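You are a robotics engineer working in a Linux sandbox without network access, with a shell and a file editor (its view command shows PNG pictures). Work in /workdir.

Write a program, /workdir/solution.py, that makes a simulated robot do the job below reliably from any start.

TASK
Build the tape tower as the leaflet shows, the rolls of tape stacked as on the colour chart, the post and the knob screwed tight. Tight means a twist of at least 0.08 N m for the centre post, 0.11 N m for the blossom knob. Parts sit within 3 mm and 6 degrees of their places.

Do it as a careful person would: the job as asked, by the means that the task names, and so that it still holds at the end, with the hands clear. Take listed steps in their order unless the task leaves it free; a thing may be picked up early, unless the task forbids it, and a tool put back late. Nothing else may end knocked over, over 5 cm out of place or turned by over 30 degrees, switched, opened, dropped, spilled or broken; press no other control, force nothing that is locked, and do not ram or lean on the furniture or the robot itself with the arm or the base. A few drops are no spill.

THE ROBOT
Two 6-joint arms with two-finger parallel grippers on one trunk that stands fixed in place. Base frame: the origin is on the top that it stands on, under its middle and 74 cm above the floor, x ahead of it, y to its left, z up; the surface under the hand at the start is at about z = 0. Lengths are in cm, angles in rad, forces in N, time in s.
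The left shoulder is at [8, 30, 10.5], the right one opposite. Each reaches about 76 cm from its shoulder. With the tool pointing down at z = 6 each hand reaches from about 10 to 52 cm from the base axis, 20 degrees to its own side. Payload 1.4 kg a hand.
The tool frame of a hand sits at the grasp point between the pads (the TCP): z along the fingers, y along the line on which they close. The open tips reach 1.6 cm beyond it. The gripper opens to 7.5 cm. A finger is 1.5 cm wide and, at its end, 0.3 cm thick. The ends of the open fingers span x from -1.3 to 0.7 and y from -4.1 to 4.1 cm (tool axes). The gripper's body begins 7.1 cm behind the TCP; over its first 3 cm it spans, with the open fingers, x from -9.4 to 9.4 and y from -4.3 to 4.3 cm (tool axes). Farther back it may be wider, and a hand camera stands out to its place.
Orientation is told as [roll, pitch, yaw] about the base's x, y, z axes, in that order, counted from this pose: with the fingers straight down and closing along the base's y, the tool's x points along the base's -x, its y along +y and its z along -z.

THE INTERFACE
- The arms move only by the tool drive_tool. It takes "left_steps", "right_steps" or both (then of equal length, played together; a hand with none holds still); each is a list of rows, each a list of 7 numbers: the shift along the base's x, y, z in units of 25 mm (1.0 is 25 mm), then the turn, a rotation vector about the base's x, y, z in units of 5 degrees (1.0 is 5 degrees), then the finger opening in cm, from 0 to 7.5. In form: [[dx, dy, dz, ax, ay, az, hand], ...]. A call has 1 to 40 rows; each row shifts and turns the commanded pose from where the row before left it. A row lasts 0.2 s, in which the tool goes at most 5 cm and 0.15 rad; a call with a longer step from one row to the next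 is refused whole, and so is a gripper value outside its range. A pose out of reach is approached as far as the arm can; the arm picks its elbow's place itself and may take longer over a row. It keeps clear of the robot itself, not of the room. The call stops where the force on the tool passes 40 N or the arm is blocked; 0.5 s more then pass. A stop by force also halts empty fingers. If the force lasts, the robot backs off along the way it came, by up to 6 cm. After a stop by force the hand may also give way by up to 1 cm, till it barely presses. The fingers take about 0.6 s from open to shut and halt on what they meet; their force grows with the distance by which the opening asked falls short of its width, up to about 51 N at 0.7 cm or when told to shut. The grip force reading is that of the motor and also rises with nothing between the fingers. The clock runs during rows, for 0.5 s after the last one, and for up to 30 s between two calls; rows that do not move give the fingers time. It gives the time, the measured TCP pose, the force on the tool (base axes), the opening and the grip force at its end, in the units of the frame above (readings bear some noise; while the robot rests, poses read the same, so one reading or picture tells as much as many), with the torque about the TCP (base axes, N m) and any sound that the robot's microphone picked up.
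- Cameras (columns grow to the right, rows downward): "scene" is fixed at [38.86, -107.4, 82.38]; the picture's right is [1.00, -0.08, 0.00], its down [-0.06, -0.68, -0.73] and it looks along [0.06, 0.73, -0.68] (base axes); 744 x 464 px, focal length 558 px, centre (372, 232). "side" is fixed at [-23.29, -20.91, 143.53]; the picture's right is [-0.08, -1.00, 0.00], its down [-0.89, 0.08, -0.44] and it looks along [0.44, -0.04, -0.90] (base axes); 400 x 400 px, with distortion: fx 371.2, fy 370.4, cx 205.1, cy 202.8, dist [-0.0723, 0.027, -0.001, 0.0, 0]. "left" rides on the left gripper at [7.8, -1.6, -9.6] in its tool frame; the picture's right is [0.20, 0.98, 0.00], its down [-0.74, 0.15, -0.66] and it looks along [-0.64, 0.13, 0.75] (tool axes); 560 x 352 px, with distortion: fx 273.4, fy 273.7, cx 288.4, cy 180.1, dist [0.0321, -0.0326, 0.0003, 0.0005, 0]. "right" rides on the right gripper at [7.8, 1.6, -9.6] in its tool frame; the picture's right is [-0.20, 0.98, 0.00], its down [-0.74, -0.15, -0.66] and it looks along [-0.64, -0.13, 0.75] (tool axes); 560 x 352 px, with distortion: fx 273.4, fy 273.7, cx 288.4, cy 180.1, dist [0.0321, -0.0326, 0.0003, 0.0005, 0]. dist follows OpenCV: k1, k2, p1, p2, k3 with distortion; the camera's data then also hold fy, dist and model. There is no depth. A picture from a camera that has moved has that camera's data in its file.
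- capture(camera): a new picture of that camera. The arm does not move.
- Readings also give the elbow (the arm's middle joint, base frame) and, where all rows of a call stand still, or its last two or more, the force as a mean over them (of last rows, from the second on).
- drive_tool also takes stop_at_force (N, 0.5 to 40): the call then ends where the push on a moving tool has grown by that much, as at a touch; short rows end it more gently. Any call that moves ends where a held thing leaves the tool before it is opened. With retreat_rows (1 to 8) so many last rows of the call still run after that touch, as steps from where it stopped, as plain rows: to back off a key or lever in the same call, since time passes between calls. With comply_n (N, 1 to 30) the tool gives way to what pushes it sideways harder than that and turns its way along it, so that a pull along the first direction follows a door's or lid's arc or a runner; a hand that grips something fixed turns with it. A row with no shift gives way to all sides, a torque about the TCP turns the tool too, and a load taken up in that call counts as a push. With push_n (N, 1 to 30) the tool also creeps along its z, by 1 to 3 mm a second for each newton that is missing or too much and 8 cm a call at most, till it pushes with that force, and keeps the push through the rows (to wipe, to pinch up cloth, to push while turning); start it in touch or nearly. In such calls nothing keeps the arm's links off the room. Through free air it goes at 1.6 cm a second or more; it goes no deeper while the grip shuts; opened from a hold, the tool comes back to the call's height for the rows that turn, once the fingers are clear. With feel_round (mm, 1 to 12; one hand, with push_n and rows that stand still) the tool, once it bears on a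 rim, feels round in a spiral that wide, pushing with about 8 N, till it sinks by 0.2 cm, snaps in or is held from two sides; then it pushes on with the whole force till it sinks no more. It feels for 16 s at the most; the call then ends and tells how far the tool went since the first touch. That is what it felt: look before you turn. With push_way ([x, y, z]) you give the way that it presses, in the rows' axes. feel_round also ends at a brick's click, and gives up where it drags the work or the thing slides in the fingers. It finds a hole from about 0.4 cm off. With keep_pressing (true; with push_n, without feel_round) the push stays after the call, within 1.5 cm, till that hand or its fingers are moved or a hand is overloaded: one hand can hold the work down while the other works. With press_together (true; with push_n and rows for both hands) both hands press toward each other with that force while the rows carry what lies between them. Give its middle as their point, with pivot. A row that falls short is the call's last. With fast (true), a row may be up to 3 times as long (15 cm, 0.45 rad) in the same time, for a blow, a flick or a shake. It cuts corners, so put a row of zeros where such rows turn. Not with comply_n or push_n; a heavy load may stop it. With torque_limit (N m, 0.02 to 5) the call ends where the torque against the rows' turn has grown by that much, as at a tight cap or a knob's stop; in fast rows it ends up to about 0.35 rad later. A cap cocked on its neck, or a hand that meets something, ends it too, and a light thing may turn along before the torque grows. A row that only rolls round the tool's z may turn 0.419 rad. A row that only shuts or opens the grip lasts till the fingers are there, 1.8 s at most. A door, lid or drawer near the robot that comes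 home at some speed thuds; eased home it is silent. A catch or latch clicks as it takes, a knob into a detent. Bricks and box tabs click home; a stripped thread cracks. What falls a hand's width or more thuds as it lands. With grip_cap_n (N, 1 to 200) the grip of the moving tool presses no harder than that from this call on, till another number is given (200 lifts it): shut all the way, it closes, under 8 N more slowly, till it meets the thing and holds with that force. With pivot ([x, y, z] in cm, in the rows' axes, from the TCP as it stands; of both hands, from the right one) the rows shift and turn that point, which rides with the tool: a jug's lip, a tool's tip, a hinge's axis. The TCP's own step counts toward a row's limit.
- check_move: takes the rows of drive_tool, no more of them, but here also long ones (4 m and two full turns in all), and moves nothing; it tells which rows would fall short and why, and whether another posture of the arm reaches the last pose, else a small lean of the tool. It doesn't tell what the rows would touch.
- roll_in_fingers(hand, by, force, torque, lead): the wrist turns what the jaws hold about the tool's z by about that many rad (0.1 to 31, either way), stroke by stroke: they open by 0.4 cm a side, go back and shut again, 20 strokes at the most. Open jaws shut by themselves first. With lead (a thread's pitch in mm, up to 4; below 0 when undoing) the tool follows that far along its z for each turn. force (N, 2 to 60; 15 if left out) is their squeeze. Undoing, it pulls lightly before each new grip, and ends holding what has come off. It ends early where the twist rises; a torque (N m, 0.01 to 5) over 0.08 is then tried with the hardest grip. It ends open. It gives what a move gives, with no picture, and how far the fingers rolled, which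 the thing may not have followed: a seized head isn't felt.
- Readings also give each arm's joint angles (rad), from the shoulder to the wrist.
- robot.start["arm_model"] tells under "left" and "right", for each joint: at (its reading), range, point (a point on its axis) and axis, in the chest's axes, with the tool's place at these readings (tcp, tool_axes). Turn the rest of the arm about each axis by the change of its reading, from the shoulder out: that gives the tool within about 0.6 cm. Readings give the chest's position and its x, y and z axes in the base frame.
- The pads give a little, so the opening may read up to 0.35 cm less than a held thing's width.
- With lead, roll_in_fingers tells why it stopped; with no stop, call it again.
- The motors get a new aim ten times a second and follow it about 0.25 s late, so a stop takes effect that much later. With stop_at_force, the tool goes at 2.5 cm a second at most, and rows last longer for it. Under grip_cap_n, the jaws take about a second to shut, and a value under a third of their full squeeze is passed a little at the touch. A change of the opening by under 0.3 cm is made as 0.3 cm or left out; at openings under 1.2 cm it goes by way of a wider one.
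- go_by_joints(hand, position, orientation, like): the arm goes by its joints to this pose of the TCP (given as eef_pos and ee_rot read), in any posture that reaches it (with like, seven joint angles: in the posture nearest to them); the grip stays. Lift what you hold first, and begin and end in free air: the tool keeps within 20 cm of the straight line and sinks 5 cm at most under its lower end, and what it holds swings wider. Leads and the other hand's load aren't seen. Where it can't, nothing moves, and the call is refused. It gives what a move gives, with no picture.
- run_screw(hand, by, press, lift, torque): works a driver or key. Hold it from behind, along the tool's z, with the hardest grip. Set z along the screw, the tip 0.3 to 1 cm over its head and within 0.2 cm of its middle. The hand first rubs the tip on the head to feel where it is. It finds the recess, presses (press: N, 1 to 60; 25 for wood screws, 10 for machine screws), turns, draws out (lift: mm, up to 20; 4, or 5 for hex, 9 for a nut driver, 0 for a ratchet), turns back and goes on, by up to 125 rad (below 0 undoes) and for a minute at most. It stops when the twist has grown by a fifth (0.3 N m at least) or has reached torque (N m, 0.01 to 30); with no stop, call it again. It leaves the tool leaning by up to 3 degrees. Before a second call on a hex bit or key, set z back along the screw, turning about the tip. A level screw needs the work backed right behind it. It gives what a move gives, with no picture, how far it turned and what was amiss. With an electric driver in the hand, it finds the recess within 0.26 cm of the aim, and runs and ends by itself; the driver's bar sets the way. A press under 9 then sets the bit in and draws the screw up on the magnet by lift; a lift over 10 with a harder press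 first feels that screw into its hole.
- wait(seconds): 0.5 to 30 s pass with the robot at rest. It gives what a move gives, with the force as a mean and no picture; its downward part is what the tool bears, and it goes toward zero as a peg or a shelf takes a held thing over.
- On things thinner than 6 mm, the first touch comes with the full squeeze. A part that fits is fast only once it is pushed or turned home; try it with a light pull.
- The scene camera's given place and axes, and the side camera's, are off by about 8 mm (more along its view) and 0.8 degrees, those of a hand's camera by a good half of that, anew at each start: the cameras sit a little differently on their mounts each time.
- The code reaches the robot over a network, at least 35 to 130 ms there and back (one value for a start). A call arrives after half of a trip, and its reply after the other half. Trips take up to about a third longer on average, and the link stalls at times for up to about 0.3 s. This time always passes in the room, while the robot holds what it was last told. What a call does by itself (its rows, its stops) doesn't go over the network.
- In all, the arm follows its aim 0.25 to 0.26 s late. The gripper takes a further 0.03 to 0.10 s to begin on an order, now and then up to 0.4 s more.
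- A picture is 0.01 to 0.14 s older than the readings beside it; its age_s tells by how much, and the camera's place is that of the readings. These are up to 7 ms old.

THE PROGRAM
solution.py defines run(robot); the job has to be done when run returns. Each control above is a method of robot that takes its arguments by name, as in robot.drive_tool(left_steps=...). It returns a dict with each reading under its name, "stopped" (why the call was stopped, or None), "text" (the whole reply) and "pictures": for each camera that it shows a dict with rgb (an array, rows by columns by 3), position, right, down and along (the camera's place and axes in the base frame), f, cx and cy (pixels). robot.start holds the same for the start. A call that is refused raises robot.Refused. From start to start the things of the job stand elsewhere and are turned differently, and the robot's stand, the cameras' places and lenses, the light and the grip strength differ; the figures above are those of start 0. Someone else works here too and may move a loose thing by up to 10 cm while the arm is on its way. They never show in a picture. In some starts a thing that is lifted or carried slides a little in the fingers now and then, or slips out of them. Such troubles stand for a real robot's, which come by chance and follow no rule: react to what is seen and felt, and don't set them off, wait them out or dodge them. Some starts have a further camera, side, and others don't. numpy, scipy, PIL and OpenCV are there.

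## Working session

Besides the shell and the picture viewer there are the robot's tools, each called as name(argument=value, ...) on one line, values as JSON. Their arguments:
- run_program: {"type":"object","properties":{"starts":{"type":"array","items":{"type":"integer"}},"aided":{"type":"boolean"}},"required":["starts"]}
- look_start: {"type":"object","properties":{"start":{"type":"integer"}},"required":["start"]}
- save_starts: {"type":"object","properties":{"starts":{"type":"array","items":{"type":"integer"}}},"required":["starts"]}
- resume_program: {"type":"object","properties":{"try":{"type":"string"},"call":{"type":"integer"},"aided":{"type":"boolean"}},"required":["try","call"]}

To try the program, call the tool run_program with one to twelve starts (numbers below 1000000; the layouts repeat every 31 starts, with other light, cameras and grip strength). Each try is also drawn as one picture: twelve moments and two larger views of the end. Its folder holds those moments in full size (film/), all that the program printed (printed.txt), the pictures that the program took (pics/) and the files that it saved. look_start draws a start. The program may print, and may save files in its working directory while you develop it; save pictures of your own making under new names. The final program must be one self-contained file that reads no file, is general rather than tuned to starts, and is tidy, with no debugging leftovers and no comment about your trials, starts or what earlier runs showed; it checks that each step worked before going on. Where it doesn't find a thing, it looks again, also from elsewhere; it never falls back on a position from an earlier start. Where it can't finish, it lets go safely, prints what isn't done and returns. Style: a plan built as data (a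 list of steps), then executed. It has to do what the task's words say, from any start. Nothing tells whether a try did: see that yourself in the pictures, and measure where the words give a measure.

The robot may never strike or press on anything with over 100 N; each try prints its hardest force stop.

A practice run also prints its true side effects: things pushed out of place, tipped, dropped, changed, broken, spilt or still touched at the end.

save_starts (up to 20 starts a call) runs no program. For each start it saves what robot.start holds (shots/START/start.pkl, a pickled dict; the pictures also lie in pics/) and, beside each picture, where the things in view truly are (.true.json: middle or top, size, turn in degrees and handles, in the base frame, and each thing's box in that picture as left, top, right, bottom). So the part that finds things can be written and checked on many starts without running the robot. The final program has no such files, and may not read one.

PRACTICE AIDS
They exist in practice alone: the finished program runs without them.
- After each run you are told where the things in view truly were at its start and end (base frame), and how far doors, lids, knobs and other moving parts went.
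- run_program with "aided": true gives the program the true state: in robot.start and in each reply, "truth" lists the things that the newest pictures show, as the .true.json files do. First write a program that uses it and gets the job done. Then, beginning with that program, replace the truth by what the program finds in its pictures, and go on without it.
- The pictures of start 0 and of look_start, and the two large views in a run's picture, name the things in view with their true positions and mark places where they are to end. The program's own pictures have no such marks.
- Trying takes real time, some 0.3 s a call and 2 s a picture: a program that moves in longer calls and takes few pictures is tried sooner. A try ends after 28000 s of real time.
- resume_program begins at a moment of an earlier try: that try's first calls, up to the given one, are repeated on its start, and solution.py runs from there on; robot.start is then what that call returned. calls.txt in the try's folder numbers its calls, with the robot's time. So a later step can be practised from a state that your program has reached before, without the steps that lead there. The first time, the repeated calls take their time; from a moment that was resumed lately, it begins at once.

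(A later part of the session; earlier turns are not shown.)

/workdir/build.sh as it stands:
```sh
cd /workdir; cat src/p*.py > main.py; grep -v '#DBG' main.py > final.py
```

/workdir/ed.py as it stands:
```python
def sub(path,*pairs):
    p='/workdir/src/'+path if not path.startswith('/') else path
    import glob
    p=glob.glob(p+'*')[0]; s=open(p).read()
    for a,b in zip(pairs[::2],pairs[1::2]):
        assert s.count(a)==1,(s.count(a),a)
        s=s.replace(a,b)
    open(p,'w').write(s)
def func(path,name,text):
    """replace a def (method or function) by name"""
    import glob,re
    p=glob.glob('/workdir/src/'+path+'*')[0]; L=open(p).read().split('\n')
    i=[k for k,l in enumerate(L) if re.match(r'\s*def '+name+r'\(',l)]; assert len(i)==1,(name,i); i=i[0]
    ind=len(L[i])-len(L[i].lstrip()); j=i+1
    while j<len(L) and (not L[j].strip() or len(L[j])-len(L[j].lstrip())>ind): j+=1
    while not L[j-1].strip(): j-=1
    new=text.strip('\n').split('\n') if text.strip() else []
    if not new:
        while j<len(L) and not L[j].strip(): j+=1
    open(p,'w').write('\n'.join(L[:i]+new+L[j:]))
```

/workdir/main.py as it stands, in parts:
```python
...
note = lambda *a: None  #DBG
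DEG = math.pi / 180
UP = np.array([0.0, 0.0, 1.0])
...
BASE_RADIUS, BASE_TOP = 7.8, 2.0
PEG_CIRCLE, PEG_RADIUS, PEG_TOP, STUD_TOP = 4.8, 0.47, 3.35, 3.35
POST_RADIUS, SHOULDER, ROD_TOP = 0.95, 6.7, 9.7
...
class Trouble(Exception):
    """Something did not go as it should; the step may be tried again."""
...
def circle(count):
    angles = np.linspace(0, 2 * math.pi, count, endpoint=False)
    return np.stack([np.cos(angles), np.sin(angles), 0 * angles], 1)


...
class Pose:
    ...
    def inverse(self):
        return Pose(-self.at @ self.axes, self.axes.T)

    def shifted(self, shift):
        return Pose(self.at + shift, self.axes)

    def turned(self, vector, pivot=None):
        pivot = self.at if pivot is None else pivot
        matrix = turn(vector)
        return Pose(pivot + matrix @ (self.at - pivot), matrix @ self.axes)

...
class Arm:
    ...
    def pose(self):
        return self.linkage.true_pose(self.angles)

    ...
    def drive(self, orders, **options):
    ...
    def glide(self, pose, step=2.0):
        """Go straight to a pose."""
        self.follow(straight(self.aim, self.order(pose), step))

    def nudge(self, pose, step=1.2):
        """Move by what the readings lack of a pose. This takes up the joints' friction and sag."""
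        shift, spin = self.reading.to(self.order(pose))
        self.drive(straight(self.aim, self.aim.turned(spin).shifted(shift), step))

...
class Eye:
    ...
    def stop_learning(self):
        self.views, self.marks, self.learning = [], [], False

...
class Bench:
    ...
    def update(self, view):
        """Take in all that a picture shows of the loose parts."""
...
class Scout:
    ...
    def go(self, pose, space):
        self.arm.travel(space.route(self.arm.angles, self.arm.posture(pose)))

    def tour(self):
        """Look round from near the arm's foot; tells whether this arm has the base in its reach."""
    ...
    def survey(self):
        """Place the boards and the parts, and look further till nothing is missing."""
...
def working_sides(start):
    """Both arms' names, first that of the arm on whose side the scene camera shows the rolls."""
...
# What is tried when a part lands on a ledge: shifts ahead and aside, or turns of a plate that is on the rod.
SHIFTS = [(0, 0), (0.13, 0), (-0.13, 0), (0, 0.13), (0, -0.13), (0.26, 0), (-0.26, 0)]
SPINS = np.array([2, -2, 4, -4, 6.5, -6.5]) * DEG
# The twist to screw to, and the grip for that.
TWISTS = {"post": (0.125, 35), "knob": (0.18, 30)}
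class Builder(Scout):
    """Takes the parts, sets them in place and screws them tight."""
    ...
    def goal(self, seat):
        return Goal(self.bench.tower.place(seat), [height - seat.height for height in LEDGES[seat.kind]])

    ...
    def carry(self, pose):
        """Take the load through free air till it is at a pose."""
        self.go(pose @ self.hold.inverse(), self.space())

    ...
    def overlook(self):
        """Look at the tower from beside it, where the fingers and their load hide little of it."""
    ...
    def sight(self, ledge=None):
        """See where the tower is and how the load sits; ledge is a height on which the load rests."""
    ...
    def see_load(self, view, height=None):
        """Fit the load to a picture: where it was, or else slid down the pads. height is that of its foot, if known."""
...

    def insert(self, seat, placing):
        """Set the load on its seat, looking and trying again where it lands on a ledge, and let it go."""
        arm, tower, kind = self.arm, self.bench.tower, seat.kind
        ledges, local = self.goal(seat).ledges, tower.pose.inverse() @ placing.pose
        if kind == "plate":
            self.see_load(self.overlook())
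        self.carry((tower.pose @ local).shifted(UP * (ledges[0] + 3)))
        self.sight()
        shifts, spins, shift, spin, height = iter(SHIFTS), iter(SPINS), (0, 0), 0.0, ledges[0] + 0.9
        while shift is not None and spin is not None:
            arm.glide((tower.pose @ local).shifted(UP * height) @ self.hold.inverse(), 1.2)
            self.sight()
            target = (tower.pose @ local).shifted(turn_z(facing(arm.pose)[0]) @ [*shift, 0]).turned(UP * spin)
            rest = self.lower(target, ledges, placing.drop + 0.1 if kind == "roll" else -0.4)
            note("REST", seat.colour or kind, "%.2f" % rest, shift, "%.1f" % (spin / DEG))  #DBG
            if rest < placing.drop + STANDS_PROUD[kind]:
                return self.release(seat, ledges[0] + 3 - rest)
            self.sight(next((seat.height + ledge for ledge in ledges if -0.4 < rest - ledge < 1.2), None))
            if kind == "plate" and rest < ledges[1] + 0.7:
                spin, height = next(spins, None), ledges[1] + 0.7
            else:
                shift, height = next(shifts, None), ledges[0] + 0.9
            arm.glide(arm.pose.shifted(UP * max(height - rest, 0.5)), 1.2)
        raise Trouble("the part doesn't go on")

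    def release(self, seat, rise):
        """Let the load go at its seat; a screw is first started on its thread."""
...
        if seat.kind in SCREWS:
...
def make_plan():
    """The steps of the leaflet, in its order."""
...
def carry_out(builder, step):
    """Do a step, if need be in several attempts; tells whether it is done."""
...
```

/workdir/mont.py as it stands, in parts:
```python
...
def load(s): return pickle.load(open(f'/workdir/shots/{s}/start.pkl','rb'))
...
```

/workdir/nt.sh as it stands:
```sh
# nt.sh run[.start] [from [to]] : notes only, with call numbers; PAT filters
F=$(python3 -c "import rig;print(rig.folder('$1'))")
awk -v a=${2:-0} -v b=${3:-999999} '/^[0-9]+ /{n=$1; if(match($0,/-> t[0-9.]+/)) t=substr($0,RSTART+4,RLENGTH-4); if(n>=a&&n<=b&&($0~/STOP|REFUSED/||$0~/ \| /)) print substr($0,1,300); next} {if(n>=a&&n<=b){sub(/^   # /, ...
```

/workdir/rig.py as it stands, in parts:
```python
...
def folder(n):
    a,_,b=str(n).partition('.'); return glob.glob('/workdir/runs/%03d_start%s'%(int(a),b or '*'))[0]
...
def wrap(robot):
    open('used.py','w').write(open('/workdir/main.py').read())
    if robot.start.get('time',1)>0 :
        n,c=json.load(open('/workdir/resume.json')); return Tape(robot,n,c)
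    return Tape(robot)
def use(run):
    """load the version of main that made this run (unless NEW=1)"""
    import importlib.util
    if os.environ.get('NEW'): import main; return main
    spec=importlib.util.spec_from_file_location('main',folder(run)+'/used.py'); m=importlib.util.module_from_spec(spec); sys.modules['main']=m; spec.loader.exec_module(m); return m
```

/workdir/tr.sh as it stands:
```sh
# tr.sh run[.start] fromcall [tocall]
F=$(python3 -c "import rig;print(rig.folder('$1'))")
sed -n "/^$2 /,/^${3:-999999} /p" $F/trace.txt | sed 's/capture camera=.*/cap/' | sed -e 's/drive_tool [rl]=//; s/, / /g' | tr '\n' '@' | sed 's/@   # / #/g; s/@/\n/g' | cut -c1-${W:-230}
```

```bash
cd /workdir && echo "-- 26 post"; W=170 NOT=xx sh tr.sh 30.26 34 62 | cut -c1-190 | sed 's/ r\[[^]]*\] w0.0//; s/ T\[[^]]*\]//'; echo "-- 0 spindle";  sh nt.sh 30.0 262 385 | grep -v "DONE" | cut -c1-120
```

```text
-- 26 post
34 cap #tower [ 0.01 -0.09  0.02] -0.2 z -0.24 0.81 80 #inhand [-0.09  0.04 -0.  ] [ 0.   0.1 -0. ] 0.32 9 [-0.01  0.09 -1.59] [ 0.7 -1.   0. ] 0.89 33
35 n1 d[0.12 -0.14 -0.45] -> t71.9 [29.06 20.7 10.78] F[-3.7 1.2 -2.0] w1.92/21.6
36 cap #tower [-0.09  0.   -0.05] -0.1 z -0.29 0.70 69 #inhand [-0.    0.01 -0.  ] [ 0.1 -0.  -0. ] 0.81 30
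37 n1 d[-0.02 -0.02 -0.3] -> t72.7 [29.15 20.73 10.62] F[0.2 0.6 0.3] w1.92/21.8 #low [0.11 0.09 2.16] 0.00
38 n1 d[-0.11 -0.05 -0.3] -> t73.5 [29.0 20.64 10.11] F[-0.8 -0.5 -0.2] w1.92/21.9 #low [-0.07 -0.06  1.65] 0.00
39 n1 d[0.04 0.04 -0.3] -> t74.2 [28.97 20.72 9.84] F[1.1 -1.0 -0.4] w1.92/22.2 #low [-0.1   0.04  1.38] 0.00
40 n1 d[0.07 -0.04 -0.3] -> t75.0 [29.05 20.67 9.55] F[-3.2 1.9 -2.2] w1.92/21.5 #low [-0.    0.01  1.09] 0.00
41 n1 d[-0.01 0.01 -0.3] -> t75.7 [28.96 20.68 9.32] F[-2.0 1.2 -0.9] w1.92/22.6 #low [-0.11  0.    0.85] 0.00
42 n1 d[0.08 -0.0 -0.3] -> t76.5 [28.97 20.71 9.31] F[0.5 -0.3 2.8] w1.92/22.1 #low [-0.1   0.04  0.84] 0.29
43 n1 d[0.07 -0.03 -0.3] -> t77.2 [28.99 20.73 9.28] F[-0.2 -0.1 7.3] w1.92/22.5 #low [-0.03  0.03  0.83] 0.58
44 n1 d[0.05 -0.05 -0.29] -> t78.0 [28.96 20.65 9.29] F[-0.5 1.7 6.8] w1.92/21.9 #low [-0.06 -0.04  0.84] 0.88
45 n1 d[0.08 0.03 -0.29] -> t78.7 [28.99 20.7 9.28] F[0.1 0.4 9.4] w1.92/22.0 #low [-0.02  0.02  0.83] 1.18
46 n1 d[0.0 0.0 0.78] -> t79.5 [28.98 20.7 9.31] F[-3.4 0.6 2.5] w1.92/22.0 #REST post 0.86 (0 0) 0.0
47 cap #tower [ 0.15 -0.06  0.05] 0.1 z -0.24 0.78 87 #inhand [ 0.02  0.02 -0.  ] [ 0.1  0.4 -0. ] 0.73 27
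48 n2 d[-0.42 0.18 1.84] -> t80.5 [29.02 20.67 10.55] F[-0.1 -0.3 -1.4] w1.92/21.6
49 n1 d[0.16 -0.07 0.05] -> t81.5 [29.01 20.6 10.63] F[-3.9 1.7 -3.4] w1.92/21.2
50 cap #tower [-0.5   0.25  0.02] -0.1 z -0.22 0.80 73 #inhand [-0.01 -0.01 -0.  ] [ 0.  -0.5  0. ] 0.84 31
51 n1 d[-0.31 0.26 -0.29] -> t82.3 [28.86 20.89 10.38] F[1.5 -0.8 0.9] w1.92/22.4 #low [0.16 0.04 1.84] 0.00
52 n1 d[-0.16 -0.03 -0.3] -> t83.0 [28.71 20.92 10.16] F[2.0 -0.6 2.3] w1.92/22.0 #low [0.04 0.06 1.63] 0.00
53 n1 d[-0.01 -0.06 -0.29] -> t83.8 [28.71 20.92 10.16] F[0.1 0.0 3.1] w1.92/21.8 #low [0.02 0.04 1.63] 0.30
54 n1 d[-0.01 -0.06 -0.29] -> t84.5 [28.71 20.91 10.16] F[-0.2 -0.2 4.5] w1.92/21.9 #low [0.02 0.03 1.63] 0.60
55 n1 d[-0.01 -0.05 -0.29] -> t85.3 [28.69 20.83 10.14] F[1.4 0.0 8.3] w1.92/21.5 #low [-0.   -0.05  1.61] 0.88
56 n1 d[0.01 0.03 -0.29] -> t86.1 [28.75 20.8 10.15] F[0.5 0.2 8.7] w1.92/21.8 #low [ 0.08 -0.06  1.62] 1.19
57 n1 d[0.0 0.0 0.79] -> t86.8 [28.74 20.82 10.17] F[-2.6 1.5 0.8] w1.92/22.1 #REST post 1.64 (0 0) 0.0
58 cap #tower [-0.04 -0.08  0.  ] -0.2 z -0.22 0.74 75 #inhand [ 0.08  0.02 -0.28] [ 0.  -0.1  0. ] 0.71 27
59 n1 d[0.07 0.08 0.98] -> t87.6 [28.71 20.91 10.61] F[-3.2 -0.3 -2.4] w1.92/21.7
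60 n1 d[-0.14 -0.02 0.3] -> t88.4 [28.62 20.86 10.95] F[-3.3 2.3 -3.6] w1.92/22.0
61 cap #tower [ 0.07 -0.01  0.02] -0.0 z -0.19 0.80 80 #inhand [ 0. -0.  0.] [ 0.  -0.1  0. ] 0.79 30
62 n1 d[0.18 -0.12 -0.3] -> t89.2 [28.79 20.71 10.83] F[-0.8 -1.0 0.4] w1.92/21.9
-- 0 spindle
266 REST spindle .72 (0, 0) .0
267 tower [-.02 -.03 -.03] .0 z -.08 .75 84
267 inhand [.01 -.01 .] [0 -.1 0] .62 20
270 tower [.03 .02 .01] .0 z -.07 .74 92
270 inhand [0 . .] [. -.1 0] .53 17
281 REST spindle .84 (0, 0) .0
282 tower [-.02 .04 -.01] .0 z -.08 .74 82
282 inhand [.01 -.01 .] [-.1 0 .] .47 15 [-.06 .02 .13] [0 -.6 0] .62 20
285 tower [.01 .04 .01] .0 z -.07 .76 93
285 inhand [-.01 . .] [.1 -.1 0] .69 22
294 REST spindle 1.34 (0.13, 0) .0
295 tower [-.02 .06 0] .0 z -.07 .77 85
295 inhand [. 0 -.02] [-.2 . 0] .59 19
298 tower [.07 -.15 .03] -.0 z -.05 .79 96
298 inhand [.01 0 .] [-.1 -.1 .] .59 19
309 REST spindle 1.03 (-0.13, 0) .0
310 tower [-.06 -.01 -.01] -.0 z -.06 .70 78
310 inhand [-.14 .02 .29] [-.1 0 0] .59 19
313 tower [.01 .1 .01] .0 z -.05 .73 88
313 inhand [0 . 0] [.1 .1 .] .53 17
321 REST spindle 1.76 (0, .13) .0
322 tower [-.02 -.03 -.02] .1 z -.06 .71 80
322 inhand [.18 -.04 -.35] [.1 -.1 0] .59 19 [.21 -.05 -.35] [.1 0 0] .62 20
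325 tower [.09 -.03 .03] .1 z -.03 .77 92
325 inhand [.01 0 .] [. -.1 0] .50 16
334 REST spindle 1.29 (0, -.13) .0
335 tower [-.07 -.06 -.03] -.0 z -.06 .74 82
335 inhand [-.01 . .05] [-.1 -.1 0] .47 15 [-.01 . .05] [-.1 -.3 0] .53 17
338 tower [0 .14 0] .0 z -.06 .74 92
338 inhand [0 0 .] [. .3 0] .53 17
347 REST spindle 1.41 (0.26, 0) .0
348 tower [-.02 .02 -.01] -.0 z -.07 .76 91
348 inhand [.06 -.01 -.09] [-.1 .1 .] .47 15 [.06 -.01 -.09] [. -.1 .] .59 19
351 tower [.02 -.05 .01] .0 z -.06 .75 94
351 inhand [-.01 .01 .] [.2 -.1 .] .59 19
360 REST spindle 1.35 (-0.26, 0) .0
361 tower [.04 -.06 -.01] .0 z -.07 .76 85
361 inhand [0 -.01 .01] [-.2 .1 .] .59 19
362 TROUBLE the part doesn't go on
365 overlook [41.38 -22.48 .] 104.4 .76 168
367 tower [.03 .15 -.02] .2 z -.02 .89 110
367 inhand [.01 -.01 .] [-.2 .4 0] .59 19
369 tower [.05 -.03 -.03] .0 z -.05 .78 74
369 inhand [-.02 .01 .] [0 . 0] .56 18
376 REST spindle 1.35 (0, 0) .0
377 tower [.05 -.13 -.01] .1 z -.06 .77 55
377 inhand [.02 . -.01] [. -.1 0] .62 20
380 tower [-.03 .15 -.01] -.0 z -.07 .72 62
380 inhand [-.01 -.01 .] [. .1 0] .53 17
```

```bash
cd /workdir && cat > xd.py <<'E'
import sys; sys.path.insert(0,'/workdir')
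import main,rig,numpy as np,traceback,gc,json,importlib.util,os
np.set_printoptions(precision=2,suppress=True,linewidth=200)
def catch_up(r,run):
    """replay the tape with the code that made it, then hand the state to the present code"""
    spec=importlib.util.spec_from_file_location('old',rig.folder(run)+'/used.py'); old=importlib.util.module_from_spec(spec); sys.modules['old']=old; spec.loader.exec_module(old)
    old.note=r.note; now={}; c0=old.carry_out
    def co(b,step): now.update(b=b,name=step.name); return c0(b,step)
    old.carry_out=co; robot,r.robot=r.robot,None
    try: old.run(r)
    except rig.End as e: assert 'over' in str(e),e
    r.robot=robot; r.n-=1; r.note('SWITCH')
    for o in gc.get_objects():
        c=type(o)
        if getattr(c,'__module__','')=='old' and not isinstance(o,tuple) and hasattr(main,c.__name__): o.__class__=getattr(main,c.__name__)
    b=now['b']
    if not hasattr(b.eye,'latest'): b.eye.latest=b.eye.views[-1]; b.eye.stop_learning()
    plan=main.make_plan(); k=[s.name for s in plan].index(now['name'])
    return b,plan[k:]
def run(robot):
    r=robot if isinstance(robot,rig.Tape) else rig.wrap(robot)
    main.note=r.note
    try:
        if r.robot and len(r.past)>1:
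            b,plan=catch_up(r,json.load(open('/workdir/resume.json'))[0])
            if os.path.exists('/workdir/hook.py'):
                import hook; plan=hook.hook(b,plan,r)
            return main.execute(b,plan)
        return main.run(r)
    except Exception: r.note('CRASH',traceback.format_exc()); raise
E
python3 - <<'E'
from ed import *
func('p9','run','''
def execute(builder, plan):
    while plan and carry_out(builder, plan[0]):
        note("DONE", plan[0].name)  #DBG
        plan.pop(0)
    for step in plan:
        print("Not done:", step.name)


def run(robot):
    builder = Builder(robot, working_sides(robot.start)[0])
    builder.tour()
    builder.survey()
    execute(builder, make_plan())
''')
sub('p1','4.8, 0.47, 3.35, 3.35','4.8, 0.47, 3.37, 3.37')
sub('p8','''# What is tried when a part lands on a ledge: shifts ahead and aside, or turns of a plate that is on the rod.
SHIFTS = [(0, 0), (0.13, 0), (-0.13, 0), (0, 0.13), (0, -0.13), (0.26, 0), (-0.26, 0)]
SPINS = np.array([2, -2, 4, -4, 6.5, -6.5]) * DEG
''','''# The circles in which a part that has landed on a ledge is stirred to find its hole.
STIRS = (0.2, 0.3, 0.42)
''')
func('p8','lower','''
    def lower(self, target, ledges, depth, steer_above=-np.inf):
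        """Lower the load onto a pose, till it bears on something or is at a depth; tells how high it is then.

        Below steer_above the hand leaves the steering to the hole that the load is in.
        """
        arm, pressed = self.arm, 0.0
        height = lambda: (arm.pose @ self.hold).at[2] - target.at[2]
        while height() > depth + 0.1:
            before = height()
            near = min(abs(before - ledge - 0.2) for ledge in (*ledges, 0.0)) < 0.9
            step = 0.3 if near else 0.7
            if before > steer_above and pressed < 0.25:
                arm.nudge(target.shifted(UP * (before - step)) @ self.hold.inverse())
            else:
                arm.drive([arm.aim.shifted(-UP * step)])
            sunk = before - height()
            pressed = max(0.0, pressed + step - sunk) if sunk < 0.12 else 0.0
            note("low", (arm.pose @ self.hold).at - target.at, "%.2f" % pressed)  #DBG
            if pressed > (1.0 if near else 2.0):
                arm.drive([arm.aim.shifted(UP * (pressed - 0.2))])
                break
        return height()

    def stir(self, radius):
        """Move the load round in a small circle and twist it to and fro, while it bears lightly on a ledge."""
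        arm, axis = self.arm, (self.arm.aim @ self.hold).at
        ways = [radius * way for way in np.r_[circle(10), circle(10)[:3]]] + [np.zeros(3)]
        arm.drive([arm.aim.turned(UP * way[1] * 14 * DEG, axis).shifted(way) for way in ways])
''')
func('p8','insert','''
    def insert(self, seat, placing):
        """Set the load on its seat, feeling and looking for the hole where it lands on a ledge, and let it go."""
        arm, tower, kind = self.arm, self.bench.tower, seat.kind
        ledges, local = self.goal(seat).ledges, tower.pose.inverse() @ placing.pose
        depth, home = placing.drop + 0.1 if kind == "roll" else -0.4, placing.drop + STANDS_PROUD[kind]
        if kind == "plate":
            self.see_load(self.overlook())
        self.carry((tower.pose @ local).shifted(UP * (ledges[0] + 3)))
        self.sight()
        for _ in range(4):
            arm.glide((tower.pose @ local).shifted(UP * (ledges[0] + 0.9)) @ self.hold.inverse(), 1.2)
            self.sight()
            target = tower.pose @ local
            rest = self.lower(target, ledges, depth, -np.inf if kind == "roll" else ledges[0] - 0.25)
            note("REST", seat.colour or kind, "%.2f" % rest)  #DBG
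            for radius in STIRS:
                if rest > home:
                    self.stir(radius)
                    note("stirred", (arm.pose @ self.hold).at - target.at)  #DBG
                    rest = self.lower(target, ledges, depth, np.inf)
                    note("REST", "+", "%.2f" % rest)  #DBG
            if rest <= home:
                return self.release(seat, ledges[0] + 3 - rest)
            self.sight(next((seat.height + ledge for ledge in ledges if -0.2 < rest - ledge < 1.2), None))
            arm.glide(arm.pose.shifted(UP * max(ledges[0] + 0.9 - rest, 0.5)), 1.2)
        raise Trouble("the part doesn't go on")
''')
E
sh build.sh; cat > hook.py <<'E'
import main,numpy as np
from main import *
def hook(b,plan,r):
    """trial: insertions with deliberate offsets; lifts out again each time"""
    seat=plan[0].seat; arm=b.arm; tower=b.bench.tower
    placing,_=b.planner.placing(b.load,b.hold,b.goal(seat),slack=4*DEG)
    ledges,local=b.goal(seat).ledges,tower.pose.inverse()@placing.pose
    b.carry((tower.pose@local).shifted(UP*(ledges[0]+3))); b.sight()
    for off in [(0,0),(.2,0),(-.2,0),(0,.2),(0,-.2),(.3,.1),(-.1,.3),(-.3,-.1),(.1,-.3),(0,0)]:
        arm.glide((tower.pose@local).shifted(UP*(ledges[0]+0.9))@b.hold.inverse(),1.2); b.sight()
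        target=(tower.pose@local).shifted([*off,0]); rest=b.lower(target,ledges,-.4,ledges[0]-.25); log=['%.2f'%rest]
        for radius in STIRS:
            if rest>STANDS_PROUD[seat.kind]:
                b.stir(radius); log.append(str(((arm.pose@b.hold).at-(tower.pose@local).at).round(2)))
                rest=b.lower(target,ledges,-.4,np.inf); log.append('%.2f'%rest)
        r.note('TRIAL',off,*log)
        arm.glide(arm.pose.shifted(UP*max(ledges[0]+0.9-rest,.5)),1.2)
    return []
E
PAT="hold" sh nt.sh 30.0 | sed -n '4p;$p'
```

```text
251 hold [-.08 .03 -.23]
843 hold [-.03 .07 .67]
```

```bash
cd /workdir && ls && wc -l src/*.py && cat build.sh && cat xd.py && cat hook.py && cat solution.py
```

```text
__pycache__
build.sh
cal13.pkl
dev.py
e13.pkl
ed.py
exp1.py
exp2.py
exp3.py
exp4.py
exp5.py
exp6.py
exp7.py
exp8.py
exp9.py
final.py
hook.py
kin.py
lay.py
main.py
mont.py
nt.sh
ov.py
pics
pics.py
prof.py
resume.json
rig.py
runs
shots
sol_exp1.py
solution.py
src
start0
sv
sv.py
t1.py
t10.py
t11.py
t12.py
t13.py
t14.py
t15.py
t16.py
t17.py
t18.py
t19.py
t2.py
t20.py
t21.py
t22.py
t23.py
t24.py
t3.py
t4.py
t5.py
t6.py
t7.py
t8.py
t9.py
top.py
tr.sh
v
vis0.py
xa.py
xb.py
xc.py
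xd.py
xp.py
xq.py
xr.py
xs.py
xt.py
xu.py
zoom.py
   243 src/p1_base.py
   510 src/p2_vision.py
   198 src/p3_arm.py
   164 src/p4_room.py
   241 src/p5_bench.py
    98 src/p6_look.py
   176 src/p7_plan.py
   371 src/p8_build.py
    51 src/p9_job.py
  2052 total
cd /workdir; cat src/p*.py > main.py; grep -v '#DBG' main.py > final.py
import sys; sys.path.insert(0,'/workdir')
import main,rig,numpy as np,traceback,gc,json,importlib.util,os
np.set_printoptions(precision=2,suppress=True,linewidth=200)
def catch_up(r,run):
    """replay the tape with the code that made it, then hand the state to the present code"""
    spec=importlib.util.spec_from_file_location('old',rig.folder(run)+'/used.py'); old=importlib.util.module_from_spec(spec); sys.modules['old']=old; spec.loader.exec_module(old)
    old.note=r.note; now={}; c0=old.carry_out
    def co(b,step): now.update(b=b,name=step.name); return c0(b,step)
    old.carry_out=co; robot,r.robot=r.robot,None
    try: old.run(r)
    except rig.End as e: assert 'over' in str(e),e
    r.robot=robot; r.n-=1; r.note('SWITCH')
    for o in gc.get_objects():
        c=type(o)
        if getattr(c,'__module__','')=='old' and not isinstance(o,tuple) and hasattr(main,c.__name__): o.__class__=getattr(main,c.__name__)
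    b=now['b']
    if not hasattr(b.eye,'latest'): b.eye.latest=b.eye.views[-1]; b.eye.stop_learning()
    plan=main.make_plan(); k=[s.name for s in plan].index(now['name'])
    return b,plan[k:]
def run(robot):
    r=robot if isinstance(robot,rig.Tape) else rig.wrap(robot)
    main.note=r.note
    try:
        if r.robot and len(r.past)>1:
            b,plan=catch_up(r,json.load(open('/workdir/resume.json'))[0])
            if os.path.exists('/workdir/hook.py'):
                import hook; plan=hook.hook(b,plan,r)
            return main.execute(b,plan)
        return main.run(r)
    except Exception: r.note('CRASH',traceback.format_exc()); raise
import main,numpy as np
from main import *
def hook(b,plan,r):
    """trial: insertions with deliberate offsets; lifts out again each time"""
    seat=plan[0].seat; arm=b.arm; tower=b.bench.tower
    placing,_=b.planner.placing(b.load,b.hold,b.goal(seat),slack=4*DEG)
    ledges,local=b.goal(seat).ledges,tower.pose.inverse()@placing.pose
    b.carry((tower.pose@local).shifted(UP*(ledges[0]+3))); b.sight()
    for off in [(0,0),(.2,0),(-.2,0),(0,.2),(0,-.2),(.3,.1),(-.1,.3),(-.3,-.1),(.1,-.3),(0,0)]:
        arm.glide((tower.pose@local).shifted(UP*(ledges[0]+0.9))@b.hold.inverse(),1.2); b.sight()
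        target=(tower.pose@local).shifted([*off,0]); rest=b.lower(target,ledges,-.4,ledges[0]-.25); log=['%.2f'%rest]
        for radius in STIRS:
            if rest>STANDS_PROUD[seat.kind]:
                b.stir(radius); log.append(str(((arm.pose@b.hold).at-(tower.pose@local).at).round(2)))
                rest=b.lower(target,ledges,-.4,np.inf); log.append('%.2f'%rest)
        r.note('TRIAL',off,*log)
        arm.glide(arm.pose.shifted(UP*max(ledges[0]+0.9-rest,.5)),1.2)
    return []
import sys; sys.path.insert(0,"/workdir")
from xd import run as _r
def run(robot): _r(robot)
```

```bash
cd /workdir && cat src/p8_build.py
```

```text
# ---------------------------------------------------------------- building

# The heights at which the foot of a part may land on something on its way home.
LEDGES = {
    "post": (STUD_TOP,),
    "spindle": (PEG_TOP,),
    "roll": (BASE_TOP + PIN_TOP, BASE_TOP + SHOULDER),
    "plate": (BASE_TOP + ROD_TOP, BASE_TOP + PIN_TOP),
    "knob": (BASE_TOP + ROD_TOP,),
}
# How far above home a part may come to rest and still be in: screws wait on their threads.
STANDS_PROUD = {"post": 0.82, "spindle": 0.7, "roll": 0.6, "plate": 0.45, "knob": 0.7}
# The circles in which a part that has landed on a ledge is stirred to find its hole.
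STIRS = (0.2, 0.3, 0.42)
# The twist to screw to, and the grip for that.
TWISTS = {"post": (0.125, 35), "knob": (0.18, 30)}


class Builder(Scout):
    """Takes the parts, sets them in place and screws them tight."""

    def __init__(self, robot, side):
        super().__init__(robot, side)
        self.planner = Planner(self.bench)
        self.load, self.hold = None, None

    # Steps of the plan.

    def install(self, seat):
        """Bring a part to its seat, by way of a new grip where that is needed, and see that it sits there."""
        for _ in range(16):
            if seat in self.bench.tower.filled:
                if self.shows(seat, self.sight()) or self.shows(seat, self.overlook()):
                    return
                self.bench.tower.filled.remove(seat)
                self.bench.unsee(self.bench.tower.pose.at, 25)
                raise Trouble("the part is not at its place")
            if self.load is None:
                self.fetch(seat)
                continue
            placing, _ = self.planner.placing(self.load, self.hold, self.goal(seat), slack=4 * DEG)
            if placing:
                self.insert(seat, placing)
            else:
                self.set_aside()
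        raise Trouble("the part doesn't get there")

    def tighten(self, seat):
        """Turn a screw, stroke by stroke, till its twist is well over what is asked."""
        arm, tower, grip = self.arm, self.bench.tower, GRIPS[seat.kind]
        wanted, force = TWISTS[seat.kind]
        twists = []
        for stroke in range(24):
            arc = self.planner.arc(seat)
            if len(arc) < 6:
                raise Trouble("no room to turn the screw")
            arc = [tower.pose.inverse() @ tool for tool in arc]
            self.swing_back([tower.pose @ tool for tool in arc], grip.width + 1.6)
            before = tower.pose
            self.sight()
            arc = [before.shifted(tower.pose.at - before.at) @ tool for tool in arc]
            arm.settle(arc[0], 0.12)
            if abs(arm.grip(0, grip_cap_n=force) - grip.width) > 0.5:
                raise Trouble("the screw is not between the fingers")
            done, rows, tight = 1, 2, False
            while done < len(arc) and not tight:
                arm.drive([arm.order(tool) for tool in arc[done:done + rows]])
                twists.append(arm.read("torque")[2])
                beyond_friction = np.array(twists[-3:]) - np.clip(np.median(twists), 0.03, 0.08)
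                done, rows = done + rows, 1 if beyond_friction[-1] > 0.05 else 2
                tight = len(twists) > 2 and max(beyond_friction.mean(), beyond_friction[-1] - 0.08) > wanted
            note("twists", stroke, np.array(twists[-9:]))  #DBG
            arm.grip(grip.width + 1.6)
            if tight:
                self.rise(3)
                return self.sight()
        raise Trouble("the screw doesn't come tight")

    def withdraw(self, _seat=None):
        """Take the hand clear of the tower."""
        self.rise(3)
        outward = bearing(self.bench.tower.pose.at - self.foot)
        space = self.bench.space(floor=ROD_TOP)
        poses = [Pose(self.foot + 20 * heading(outward + swing * DEG) + 20 * UP, tool_axes(outward + swing * DEG, 10 * DEG))
                 for swing in (0, -20, 20, -40, 40)]
        self.go(max(poses, key=lambda pose: min(space.gap([pose]), 5)), self.bench.space())

    # Taking a part.

    def goal(self, seat):
        return Goal(self.bench.tower.place(seat), [height - seat.height for height in LEDGES[seat.kind]])

    def find(self, seat):
        bench = self.bench
        for spread in (12, 12, 16, 16, 22, 22, 30, 30, 45, 45, 45, 45):
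            if bench.part_for(seat) is None:
                self.peer(bench.unseen(bench.tower.pose.at if bench.last_loss is None else bench.last_loss, spread))
        if bench.part_for(seat) is None:
            bench.unsee(bench.tower.pose.at, 100)
            raise Trouble("the part is nowhere to be seen")
        return bench.part_for(seat)

    def fetch(self, seat):
        """Take the part for a seat, or else do what brings that nearer."""
        part = self.find(seat)
        tool = self.planner.grasp(part, self.goal(seat)) or self.planner.grasp(part, None)
        if tool is None:
            return self.haul(part)
        note("fetch", seat.colour or seat.kind, part.pose.at, "r %.0f" % apart(part.pose.at, self.foot), np.array(facing(tool)) / DEG)  #DBG
        high = self.hover(part, tool, GRIPS[part.kind].width + WIDE, HOVER)
        tool = grip_pose(part, *facing(tool))
        if high and self.bench.part_for(seat) is part and self.planner.crowding(part, tool) < np.inf:
            self.take(part, tool, high)

    def hover(self, part, tool, opening, rise):
        """Look at a part from above a pose; gives the picture if the part is still about there."""
        expected, space = part.pose, self.bench.space(opening=opening)
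        self.arm.opening = opening
        self.go(backed(tool, rise), space)
        view = self.eye.look()
        self.bench.update(view)
        note("hover", part.view is view, part.pose.at - expected.at)  #DBG
        if part.view is not view:
            part.failures.append(tool)
        return view if part.view is view and apart(part.pose.at, expected.at) < 2 else None

    def take(self, part, tool, high):
        arm, grip, looks = self.arm, GRIPS[part.kind], KINDS[part.kind]
        part.failures.append(tool)
        if not arm.can_glide(tool):
            return
        arm.glide(backed(tool, 2.5))
        low = self.eye.look()
        outline, posts = outline_of(part.kind, part.tone), self.bench.columns(part)
        found = fit([high, low], part.pose, outline, freedom(1, 0.3, yaw=0.2 if looks.period else 0), posts)
        check = fit([low], found.pose, outline, freedom(0.5, 0.1), posts, (3, 2))
        note("near", found.pose.at - part.pose.at, "%.2f %d" % found[1:], check.pose.at - found.pose.at, "%.2f %d" % check[1:])  #DBG
        if check.share < 0.4 or apart(found.pose.at, part.pose.at) > 1.0:
            return arm.glide(backed(tool, HOVER))
        pose = check.pose
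        tool = tool.shifted(pose.at - part.pose.at)
        arm.glide(backed(tool, 0.4), 1.2)
        arm.settle(tool, 0.2)
        width = arm.grip(0, grip_cap_n=grip.force)
        if abs(width - grip.width) > 0.45:
            arm.grip(grip.width + WIDE)
            arm.glide(backed(tool, HOVER))
            raise Trouble("the fingers closed to %.1f cm" % width)
        hold = arm.pose.inverse() @ pose
        self.load, self.hold = part, hold.shifted([0, -hold.place(UP * grip.height)[1], 0])
        note("hold", hold.place(UP * grip.height))  #DBG
        self.bench.parts.remove(part)
        part.failures.clear()
        arm.glide(backed(arm.pose, 2.8), 1.4)

    def haul(self, part):
        """Draw a part nearer with the tips of the shut fingers."""
        haul = self.planner.haul(part)
        if haul is None:
            raise Trouble("the part can't be reached")
        axes, shift = haul
        note("haul", part.kind, part.pose.at, shift, axes[:, 2])  #DBG
        if self.hover(part, hook_pose(part, axes), 0.0, 6):
            tool = hook_pose(part, axes)
            self.arm.glide(backed(tool, 1.0))
            self.arm.settle(tool.shifted(0.2 * UP), 0.3)
            self.arm.nudge(tool.shifted(-0.4 * UP))
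            self.arm.drive(straight(self.arm.aim, self.arm.aim.shifted(shift), 0.6))
            self.arm.glide(backed(self.arm.pose, 5))
            part.pose, part.weight = part.pose.shifted(shift), 0.0
            self.bench.update(self.eye.look())

    # Setting it down.

    def space(self):
        """What the hand has to keep clear of, with its load if it has one."""
        if self.load is None:
            return self.bench.space(opening=self.arm.opening)
        return self.bench.space(opening=GRIPS[self.load.kind].width, load=part_balls(self.load.kind, self.hold))

    def carry(self, pose):
        """Take the load through free air till it is at a pose."""
        self.go(pose @ self.hold.inverse(), self.space())

    def load_columns(self, tool):
        return part_columns(self.load.kind, tool @ self.hold) if self.load else []

    def overlook(self):
        """Look at the tower from beside it, where the fingers and their load hide little of it."""
        tower, lens, space = self.bench.tower, self.eye.latest, self.space()
        outward = bearing(tower.pose.at - self.foot)

        def shown(tool):
            camera = tool @ self.eye.mount()
            points = tower.pose.place(tower.outline(tower.pose.inverse().place(camera.at)).points)
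            inside = np.isfinite(lens.sample(lens.project(points, camera))[:, 0])
            return (inside & ~hidden(camera.at, points, self.load_columns(tool))).sum()

        tools = [Pose(tower.pose.at + turn_z(outward) @ [-back, side, height], tool_axes(outward + spin * DEG, tilt * DEG))
                 for back, side, height, spin, tilt in itertools.product((2, 6, 10), (-13, -8, 8, 13), (16, 20), (-25, 0, 25), (10, 22))]
        tools = sorted((tool for tool in tools if space.gap([tool]) > 2), key=shown, reverse=True)
        for tool in tools[:1] + [tool for tool in tools if apart(tool.at, tools[0].at) > 12][:1]:
            self.go(tool, space)
            view = self.eye.look()
            if tower.track(view, self.load_columns(self.eye.tool(view)), steady=False):
                note("overlook", tower.pose.at, "%.1f" % (tower.pose.yaw / DEG), "%.2f %d" % tower.last)  #DBG
                return view
        raise Trouble("the tower is nowhere to be seen")

    def sight(self, ledge=None):
        """See where the tower is and how the load sits; ledge is a height on which the load rests."""
        view, tower = self.eye.look(), self.bench.tower
        before = tower.pose  #DBG
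        if not tower.track(view, self.load_columns(self.eye.tool(view)), steady=self.load is not None):
            raise Trouble("the tower doesn't show")
        note("tower", tower.pose.at - before.at, "%.1f" % ((tower.pose.yaw - before.yaw) / DEG), "z %.2f" % tower.pose.at[2], "%.2f %d" % tower.last)  #DBG
        if self.load:
            self.see_load(view, None if ledge is None else tower.pose.at[2] + ledge)
        return view

    def see_load(self, view, height=None):
        """Fit the load to a picture: where it was, or else slid down the pads. height is that of its foot, if known."""
        tool, kind = self.eye.tool(view), self.load.kind
        pose, yaw, outline = tool @ self.hold, facing(tool)[0], outline_of(kind, self.load.tone)
        if height is not None:
            pose = Pose([*pose.at[:2], height], pose.axes)
        spin = 0.1 * bool(KINDS[kind].period)
        found = fit([view], pose, outline, [0.25, 0.12, 0.03, 0.02, 0.03, spin], (), (8, 5, 2.5, 2), yaw=yaw)
        fits = [found]  #DBG
        if found.share < 0.5 or apart(found.pose.at, pose.at) > 0.17:
            spread = [0.25, 0.12, 0.8 if height is None else 0.03, 0.02, 0.12, 2 * spin]
            starts = [pose.shifted(-down * UP).turned(spin * sense * UP) for sense in ((-2, 0, 2) if spin else (0,))
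                      for down in ((0, 0.4, 0.8, 1.3) if height is None else (0,))]
            slid = max((fit([view], pose, outline, spread, (), (12, 8, 5, 2.5, 2), start, yaw) for start in starts),
                       key=lambda each: each.share)
            fits.append(slid)  #DBG
            found = slid if slid.share > found.share + 0.05 else found
        note("inhand", *(f"{(turn_z(-yaw) @ d[0]).round(2)} {(turn_z(-yaw) @ d[1] / DEG).round(1)} {f.share:.2f} {f.count}" for f in fits for d in [(tool @ self.hold).to(f.pose)]))  #DBG
        if found.share > 0.3:
            self.hold = tool.inverse() @ found.pose

    def lower(self, target, ledges, depth, steer_above=-np.inf):
        """Lower the load onto a pose, till it bears on something or is at a depth; tells how high it is then.

        Below steer_above the hand leaves the steering to the hole that the load is in.
        """
        arm, pressed = self.arm, 0.0
        height = lambda: (arm.pose @ self.hold).at[2] - target.at[2]
        while height() > depth + 0.1:
            before = height()
            near = min(abs(before - ledge - 0.2) for ledge in (*ledges, 0.0)) < 0.9
            step = 0.3 if near else 0.7
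            if before > steer_above and pressed < 0.25:
                arm.nudge(target.shifted(UP * (before - step)) @ self.hold.inverse())
            else:
                arm.drive([arm.aim.shifted(-UP * step)])
            sunk = before - height()
            pressed = max(0.0, pressed + step - sunk) if sunk < 0.12 else 0.0
            note("low", (arm.pose @ self.hold).at - target.at, "%.2f" % pressed)  #DBG
            if pressed > (1.0 if near else 2.0):
                arm.drive([arm.aim.shifted(UP * (pressed - 0.2))])
                break
        return height()

    def stir(self, radius):
        """Move the load round in a small circle and twist it to and fro, while it bears lightly on a ledge."""
        arm, axis = self.arm, (self.arm.aim @ self.hold).at
        ways = [radius * way for way in np.r_[circle(10), circle(10)[:3]]] + [np.zeros(3)]
        arm.drive([arm.aim.turned(UP * way[1] * 14 * DEG, axis).shifted(way) for way in ways])

    def insert(self, seat, placing):
        """Set the load on its seat, feeling and looking for the hole where it lands on a ledge, and let it go."""
        arm, tower, kind = self.arm, self.bench.tower, seat.kind
        ledges, local = self.goal(seat).ledges, tower.pose.inverse() @ placing.pose
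        depth, home = placing.drop + 0.1 if kind == "roll" else -0.4, placing.drop + STANDS_PROUD[kind]
        if kind == "plate":
            self.see_load(self.overlook())
        self.carry((tower.pose @ local).shifted(UP * (ledges[0] + 3)))
        self.sight()
        for _ in range(4):
            arm.glide((tower.pose @ local).shifted(UP * (ledges[0] + 0.9)) @ self.hold.inverse(), 1.2)
            self.sight()
            target = tower.pose @ local
            rest = self.lower(target, ledges, depth, -np.inf if kind == "roll" else ledges[0] - 0.25)
            note("REST", seat.colour or kind, "%.2f" % rest)  #DBG
            for radius in STIRS:
                if rest > home:
                    self.stir(radius)
                    note("stirred", (arm.pose @ self.hold).at - target.at)  #DBG
                    rest = self.lower(target, ledges, depth, np.inf)
                    note("REST", "+", "%.2f" % rest)  #DBG
            if rest <= home:
                return self.release(seat, ledges[0] + 3 - rest)
            self.sight(next((seat.height + ledge for ledge in ledges if -0.2 < rest - ledge < 1.2), None))
            arm.glide(arm.pose.shifted(UP * max(ledges[0] + 0.9 - rest, 0.5)), 1.2)
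        raise Trouble("the part doesn't go on")

    def release(self, seat, rise):
        """Let the load go at its seat; a screw is first started on its thread."""
        arm, axis = self.arm, (self.arm.pose @ self.hold).at
        if seat.kind in SCREWS:
            arm.drive([arm.order(arm.pose.turned(-UP * spin * DEG, axis).shifted(-0.6 * UP)) for spin in range(8, 89, 8)])
        self.load = None
        self.bench.tower.filled.append(seat)
        arm.grip(GRIPS[seat.kind].width + LOOSE)
        self.rise(rise)

    def shows(self, seat, view):
        """Whether a picture shows a part at a seat."""
        home, outline = self.bench.tower.place(seat), seat_outline(seat)
        if seat.kind == "knob":
            home = upright(home.at, knob_yaw(view, home.at + 0.35 * UP))
        spread = freedom(0.1 if seat.colour else 0.02, 0.5, 0.01, 0.1 * (seat.kind == "knob"))
        found = fit([view], home, outline, spread, self.bench.tower.columns(seat), (8, 5, 2.5, 2))
        note("CONFIRM", seat.colour or seat.kind, found.pose.at - home.at, "%.1f" % (found.pose.lean / DEG), "%.2f %d" % found[1:])  #DBG
        return found.share > 0.35 and found.count > 10 and abs(found.pose.at[2] - home.at[2]) < STANDS_PROUD[seat.kind]

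    def set_aside(self):
        """Set the load down on a free patch of the table."""
        arm, part = self.arm, self.load
        placing = self.planner.free_spot(part, self.hold)
        if placing is None:
            raise Trouble("no free place on the table")
        note("aside", placing.pose.at)  #DBG
        self.carry(placing.pose.shifted(3 * UP))
        view = self.eye.look()
        self.see_load(view)
        self.bench.load_columns = self.load_columns(arm.pose)
        self.bench.update(view)
        self.bench.load_columns = []
        if column_gaps(part_balls(part.kind, placing.pose)[None], self.bench.columns()).min() < 0.6:
            return
        arm.glide(placing.pose.shifted(1.2 * UP) @ self.hold.inverse(), 1.2)
        self.lower(placing.pose, (), -0.8)
        pose = arm.pose @ self.hold
        part.pose, part.weight, self.load = upright(pose.at * [1, 1, 0], pose.yaw), 0.0, None
        self.bench.parts.append(part)
        arm.grip(GRIPS[part.kind].width + WIDE)
        arm.glide(backed(arm.pose, 5))

    # Small moves.

    def rise(self, height):
        self.arm.glide(self.arm.pose.shifted(UP * height), 1.5)

    def swing_back(self, arc, opening):
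        """Bring the open fingers round a screw, at the start of a stroke."""
        arm = self.arm
        nearest = int(np.argmin([length(arm.pose.to(tool)[1]) for tool in arc]))
        arm.opening = opening
        if apart(arm.pose.at, arc[nearest].at) > 1.0:
            self.go(arc[nearest].shifted(4.5 * UP), self.bench.space(opening=opening))
            self.sight()
        arm.glide(arc[nearest], 1.5)
        if nearest:
            arm.follow([arm.order(tool) for tool in arc[nearest - 1::-1]])

    def recover(self):
        """After trouble: see whether the load is still there, and get the hand into free air."""
        arm = self.arm
        if self.load and abs(arm.read("width") - GRIPS[self.load.kind].width) > 0.6:
            self.load = None
            self.bench.unsee(arm.pose.at, 25)
        if self.load is None:
            arm.grip(min(arm.read("width") + 1.2, OPEN))
        if arm.pose.at[2] < 13:
            near_tower = apart(arm.pose.at, self.bench.tower.pose.at) < BASE_RADIUS
            arm.glide(arm.pose.shifted(UP * (14.5 - arm.pose.at[2])) if near_tower else backed(arm.pose, 4))
        self.overlook()
```

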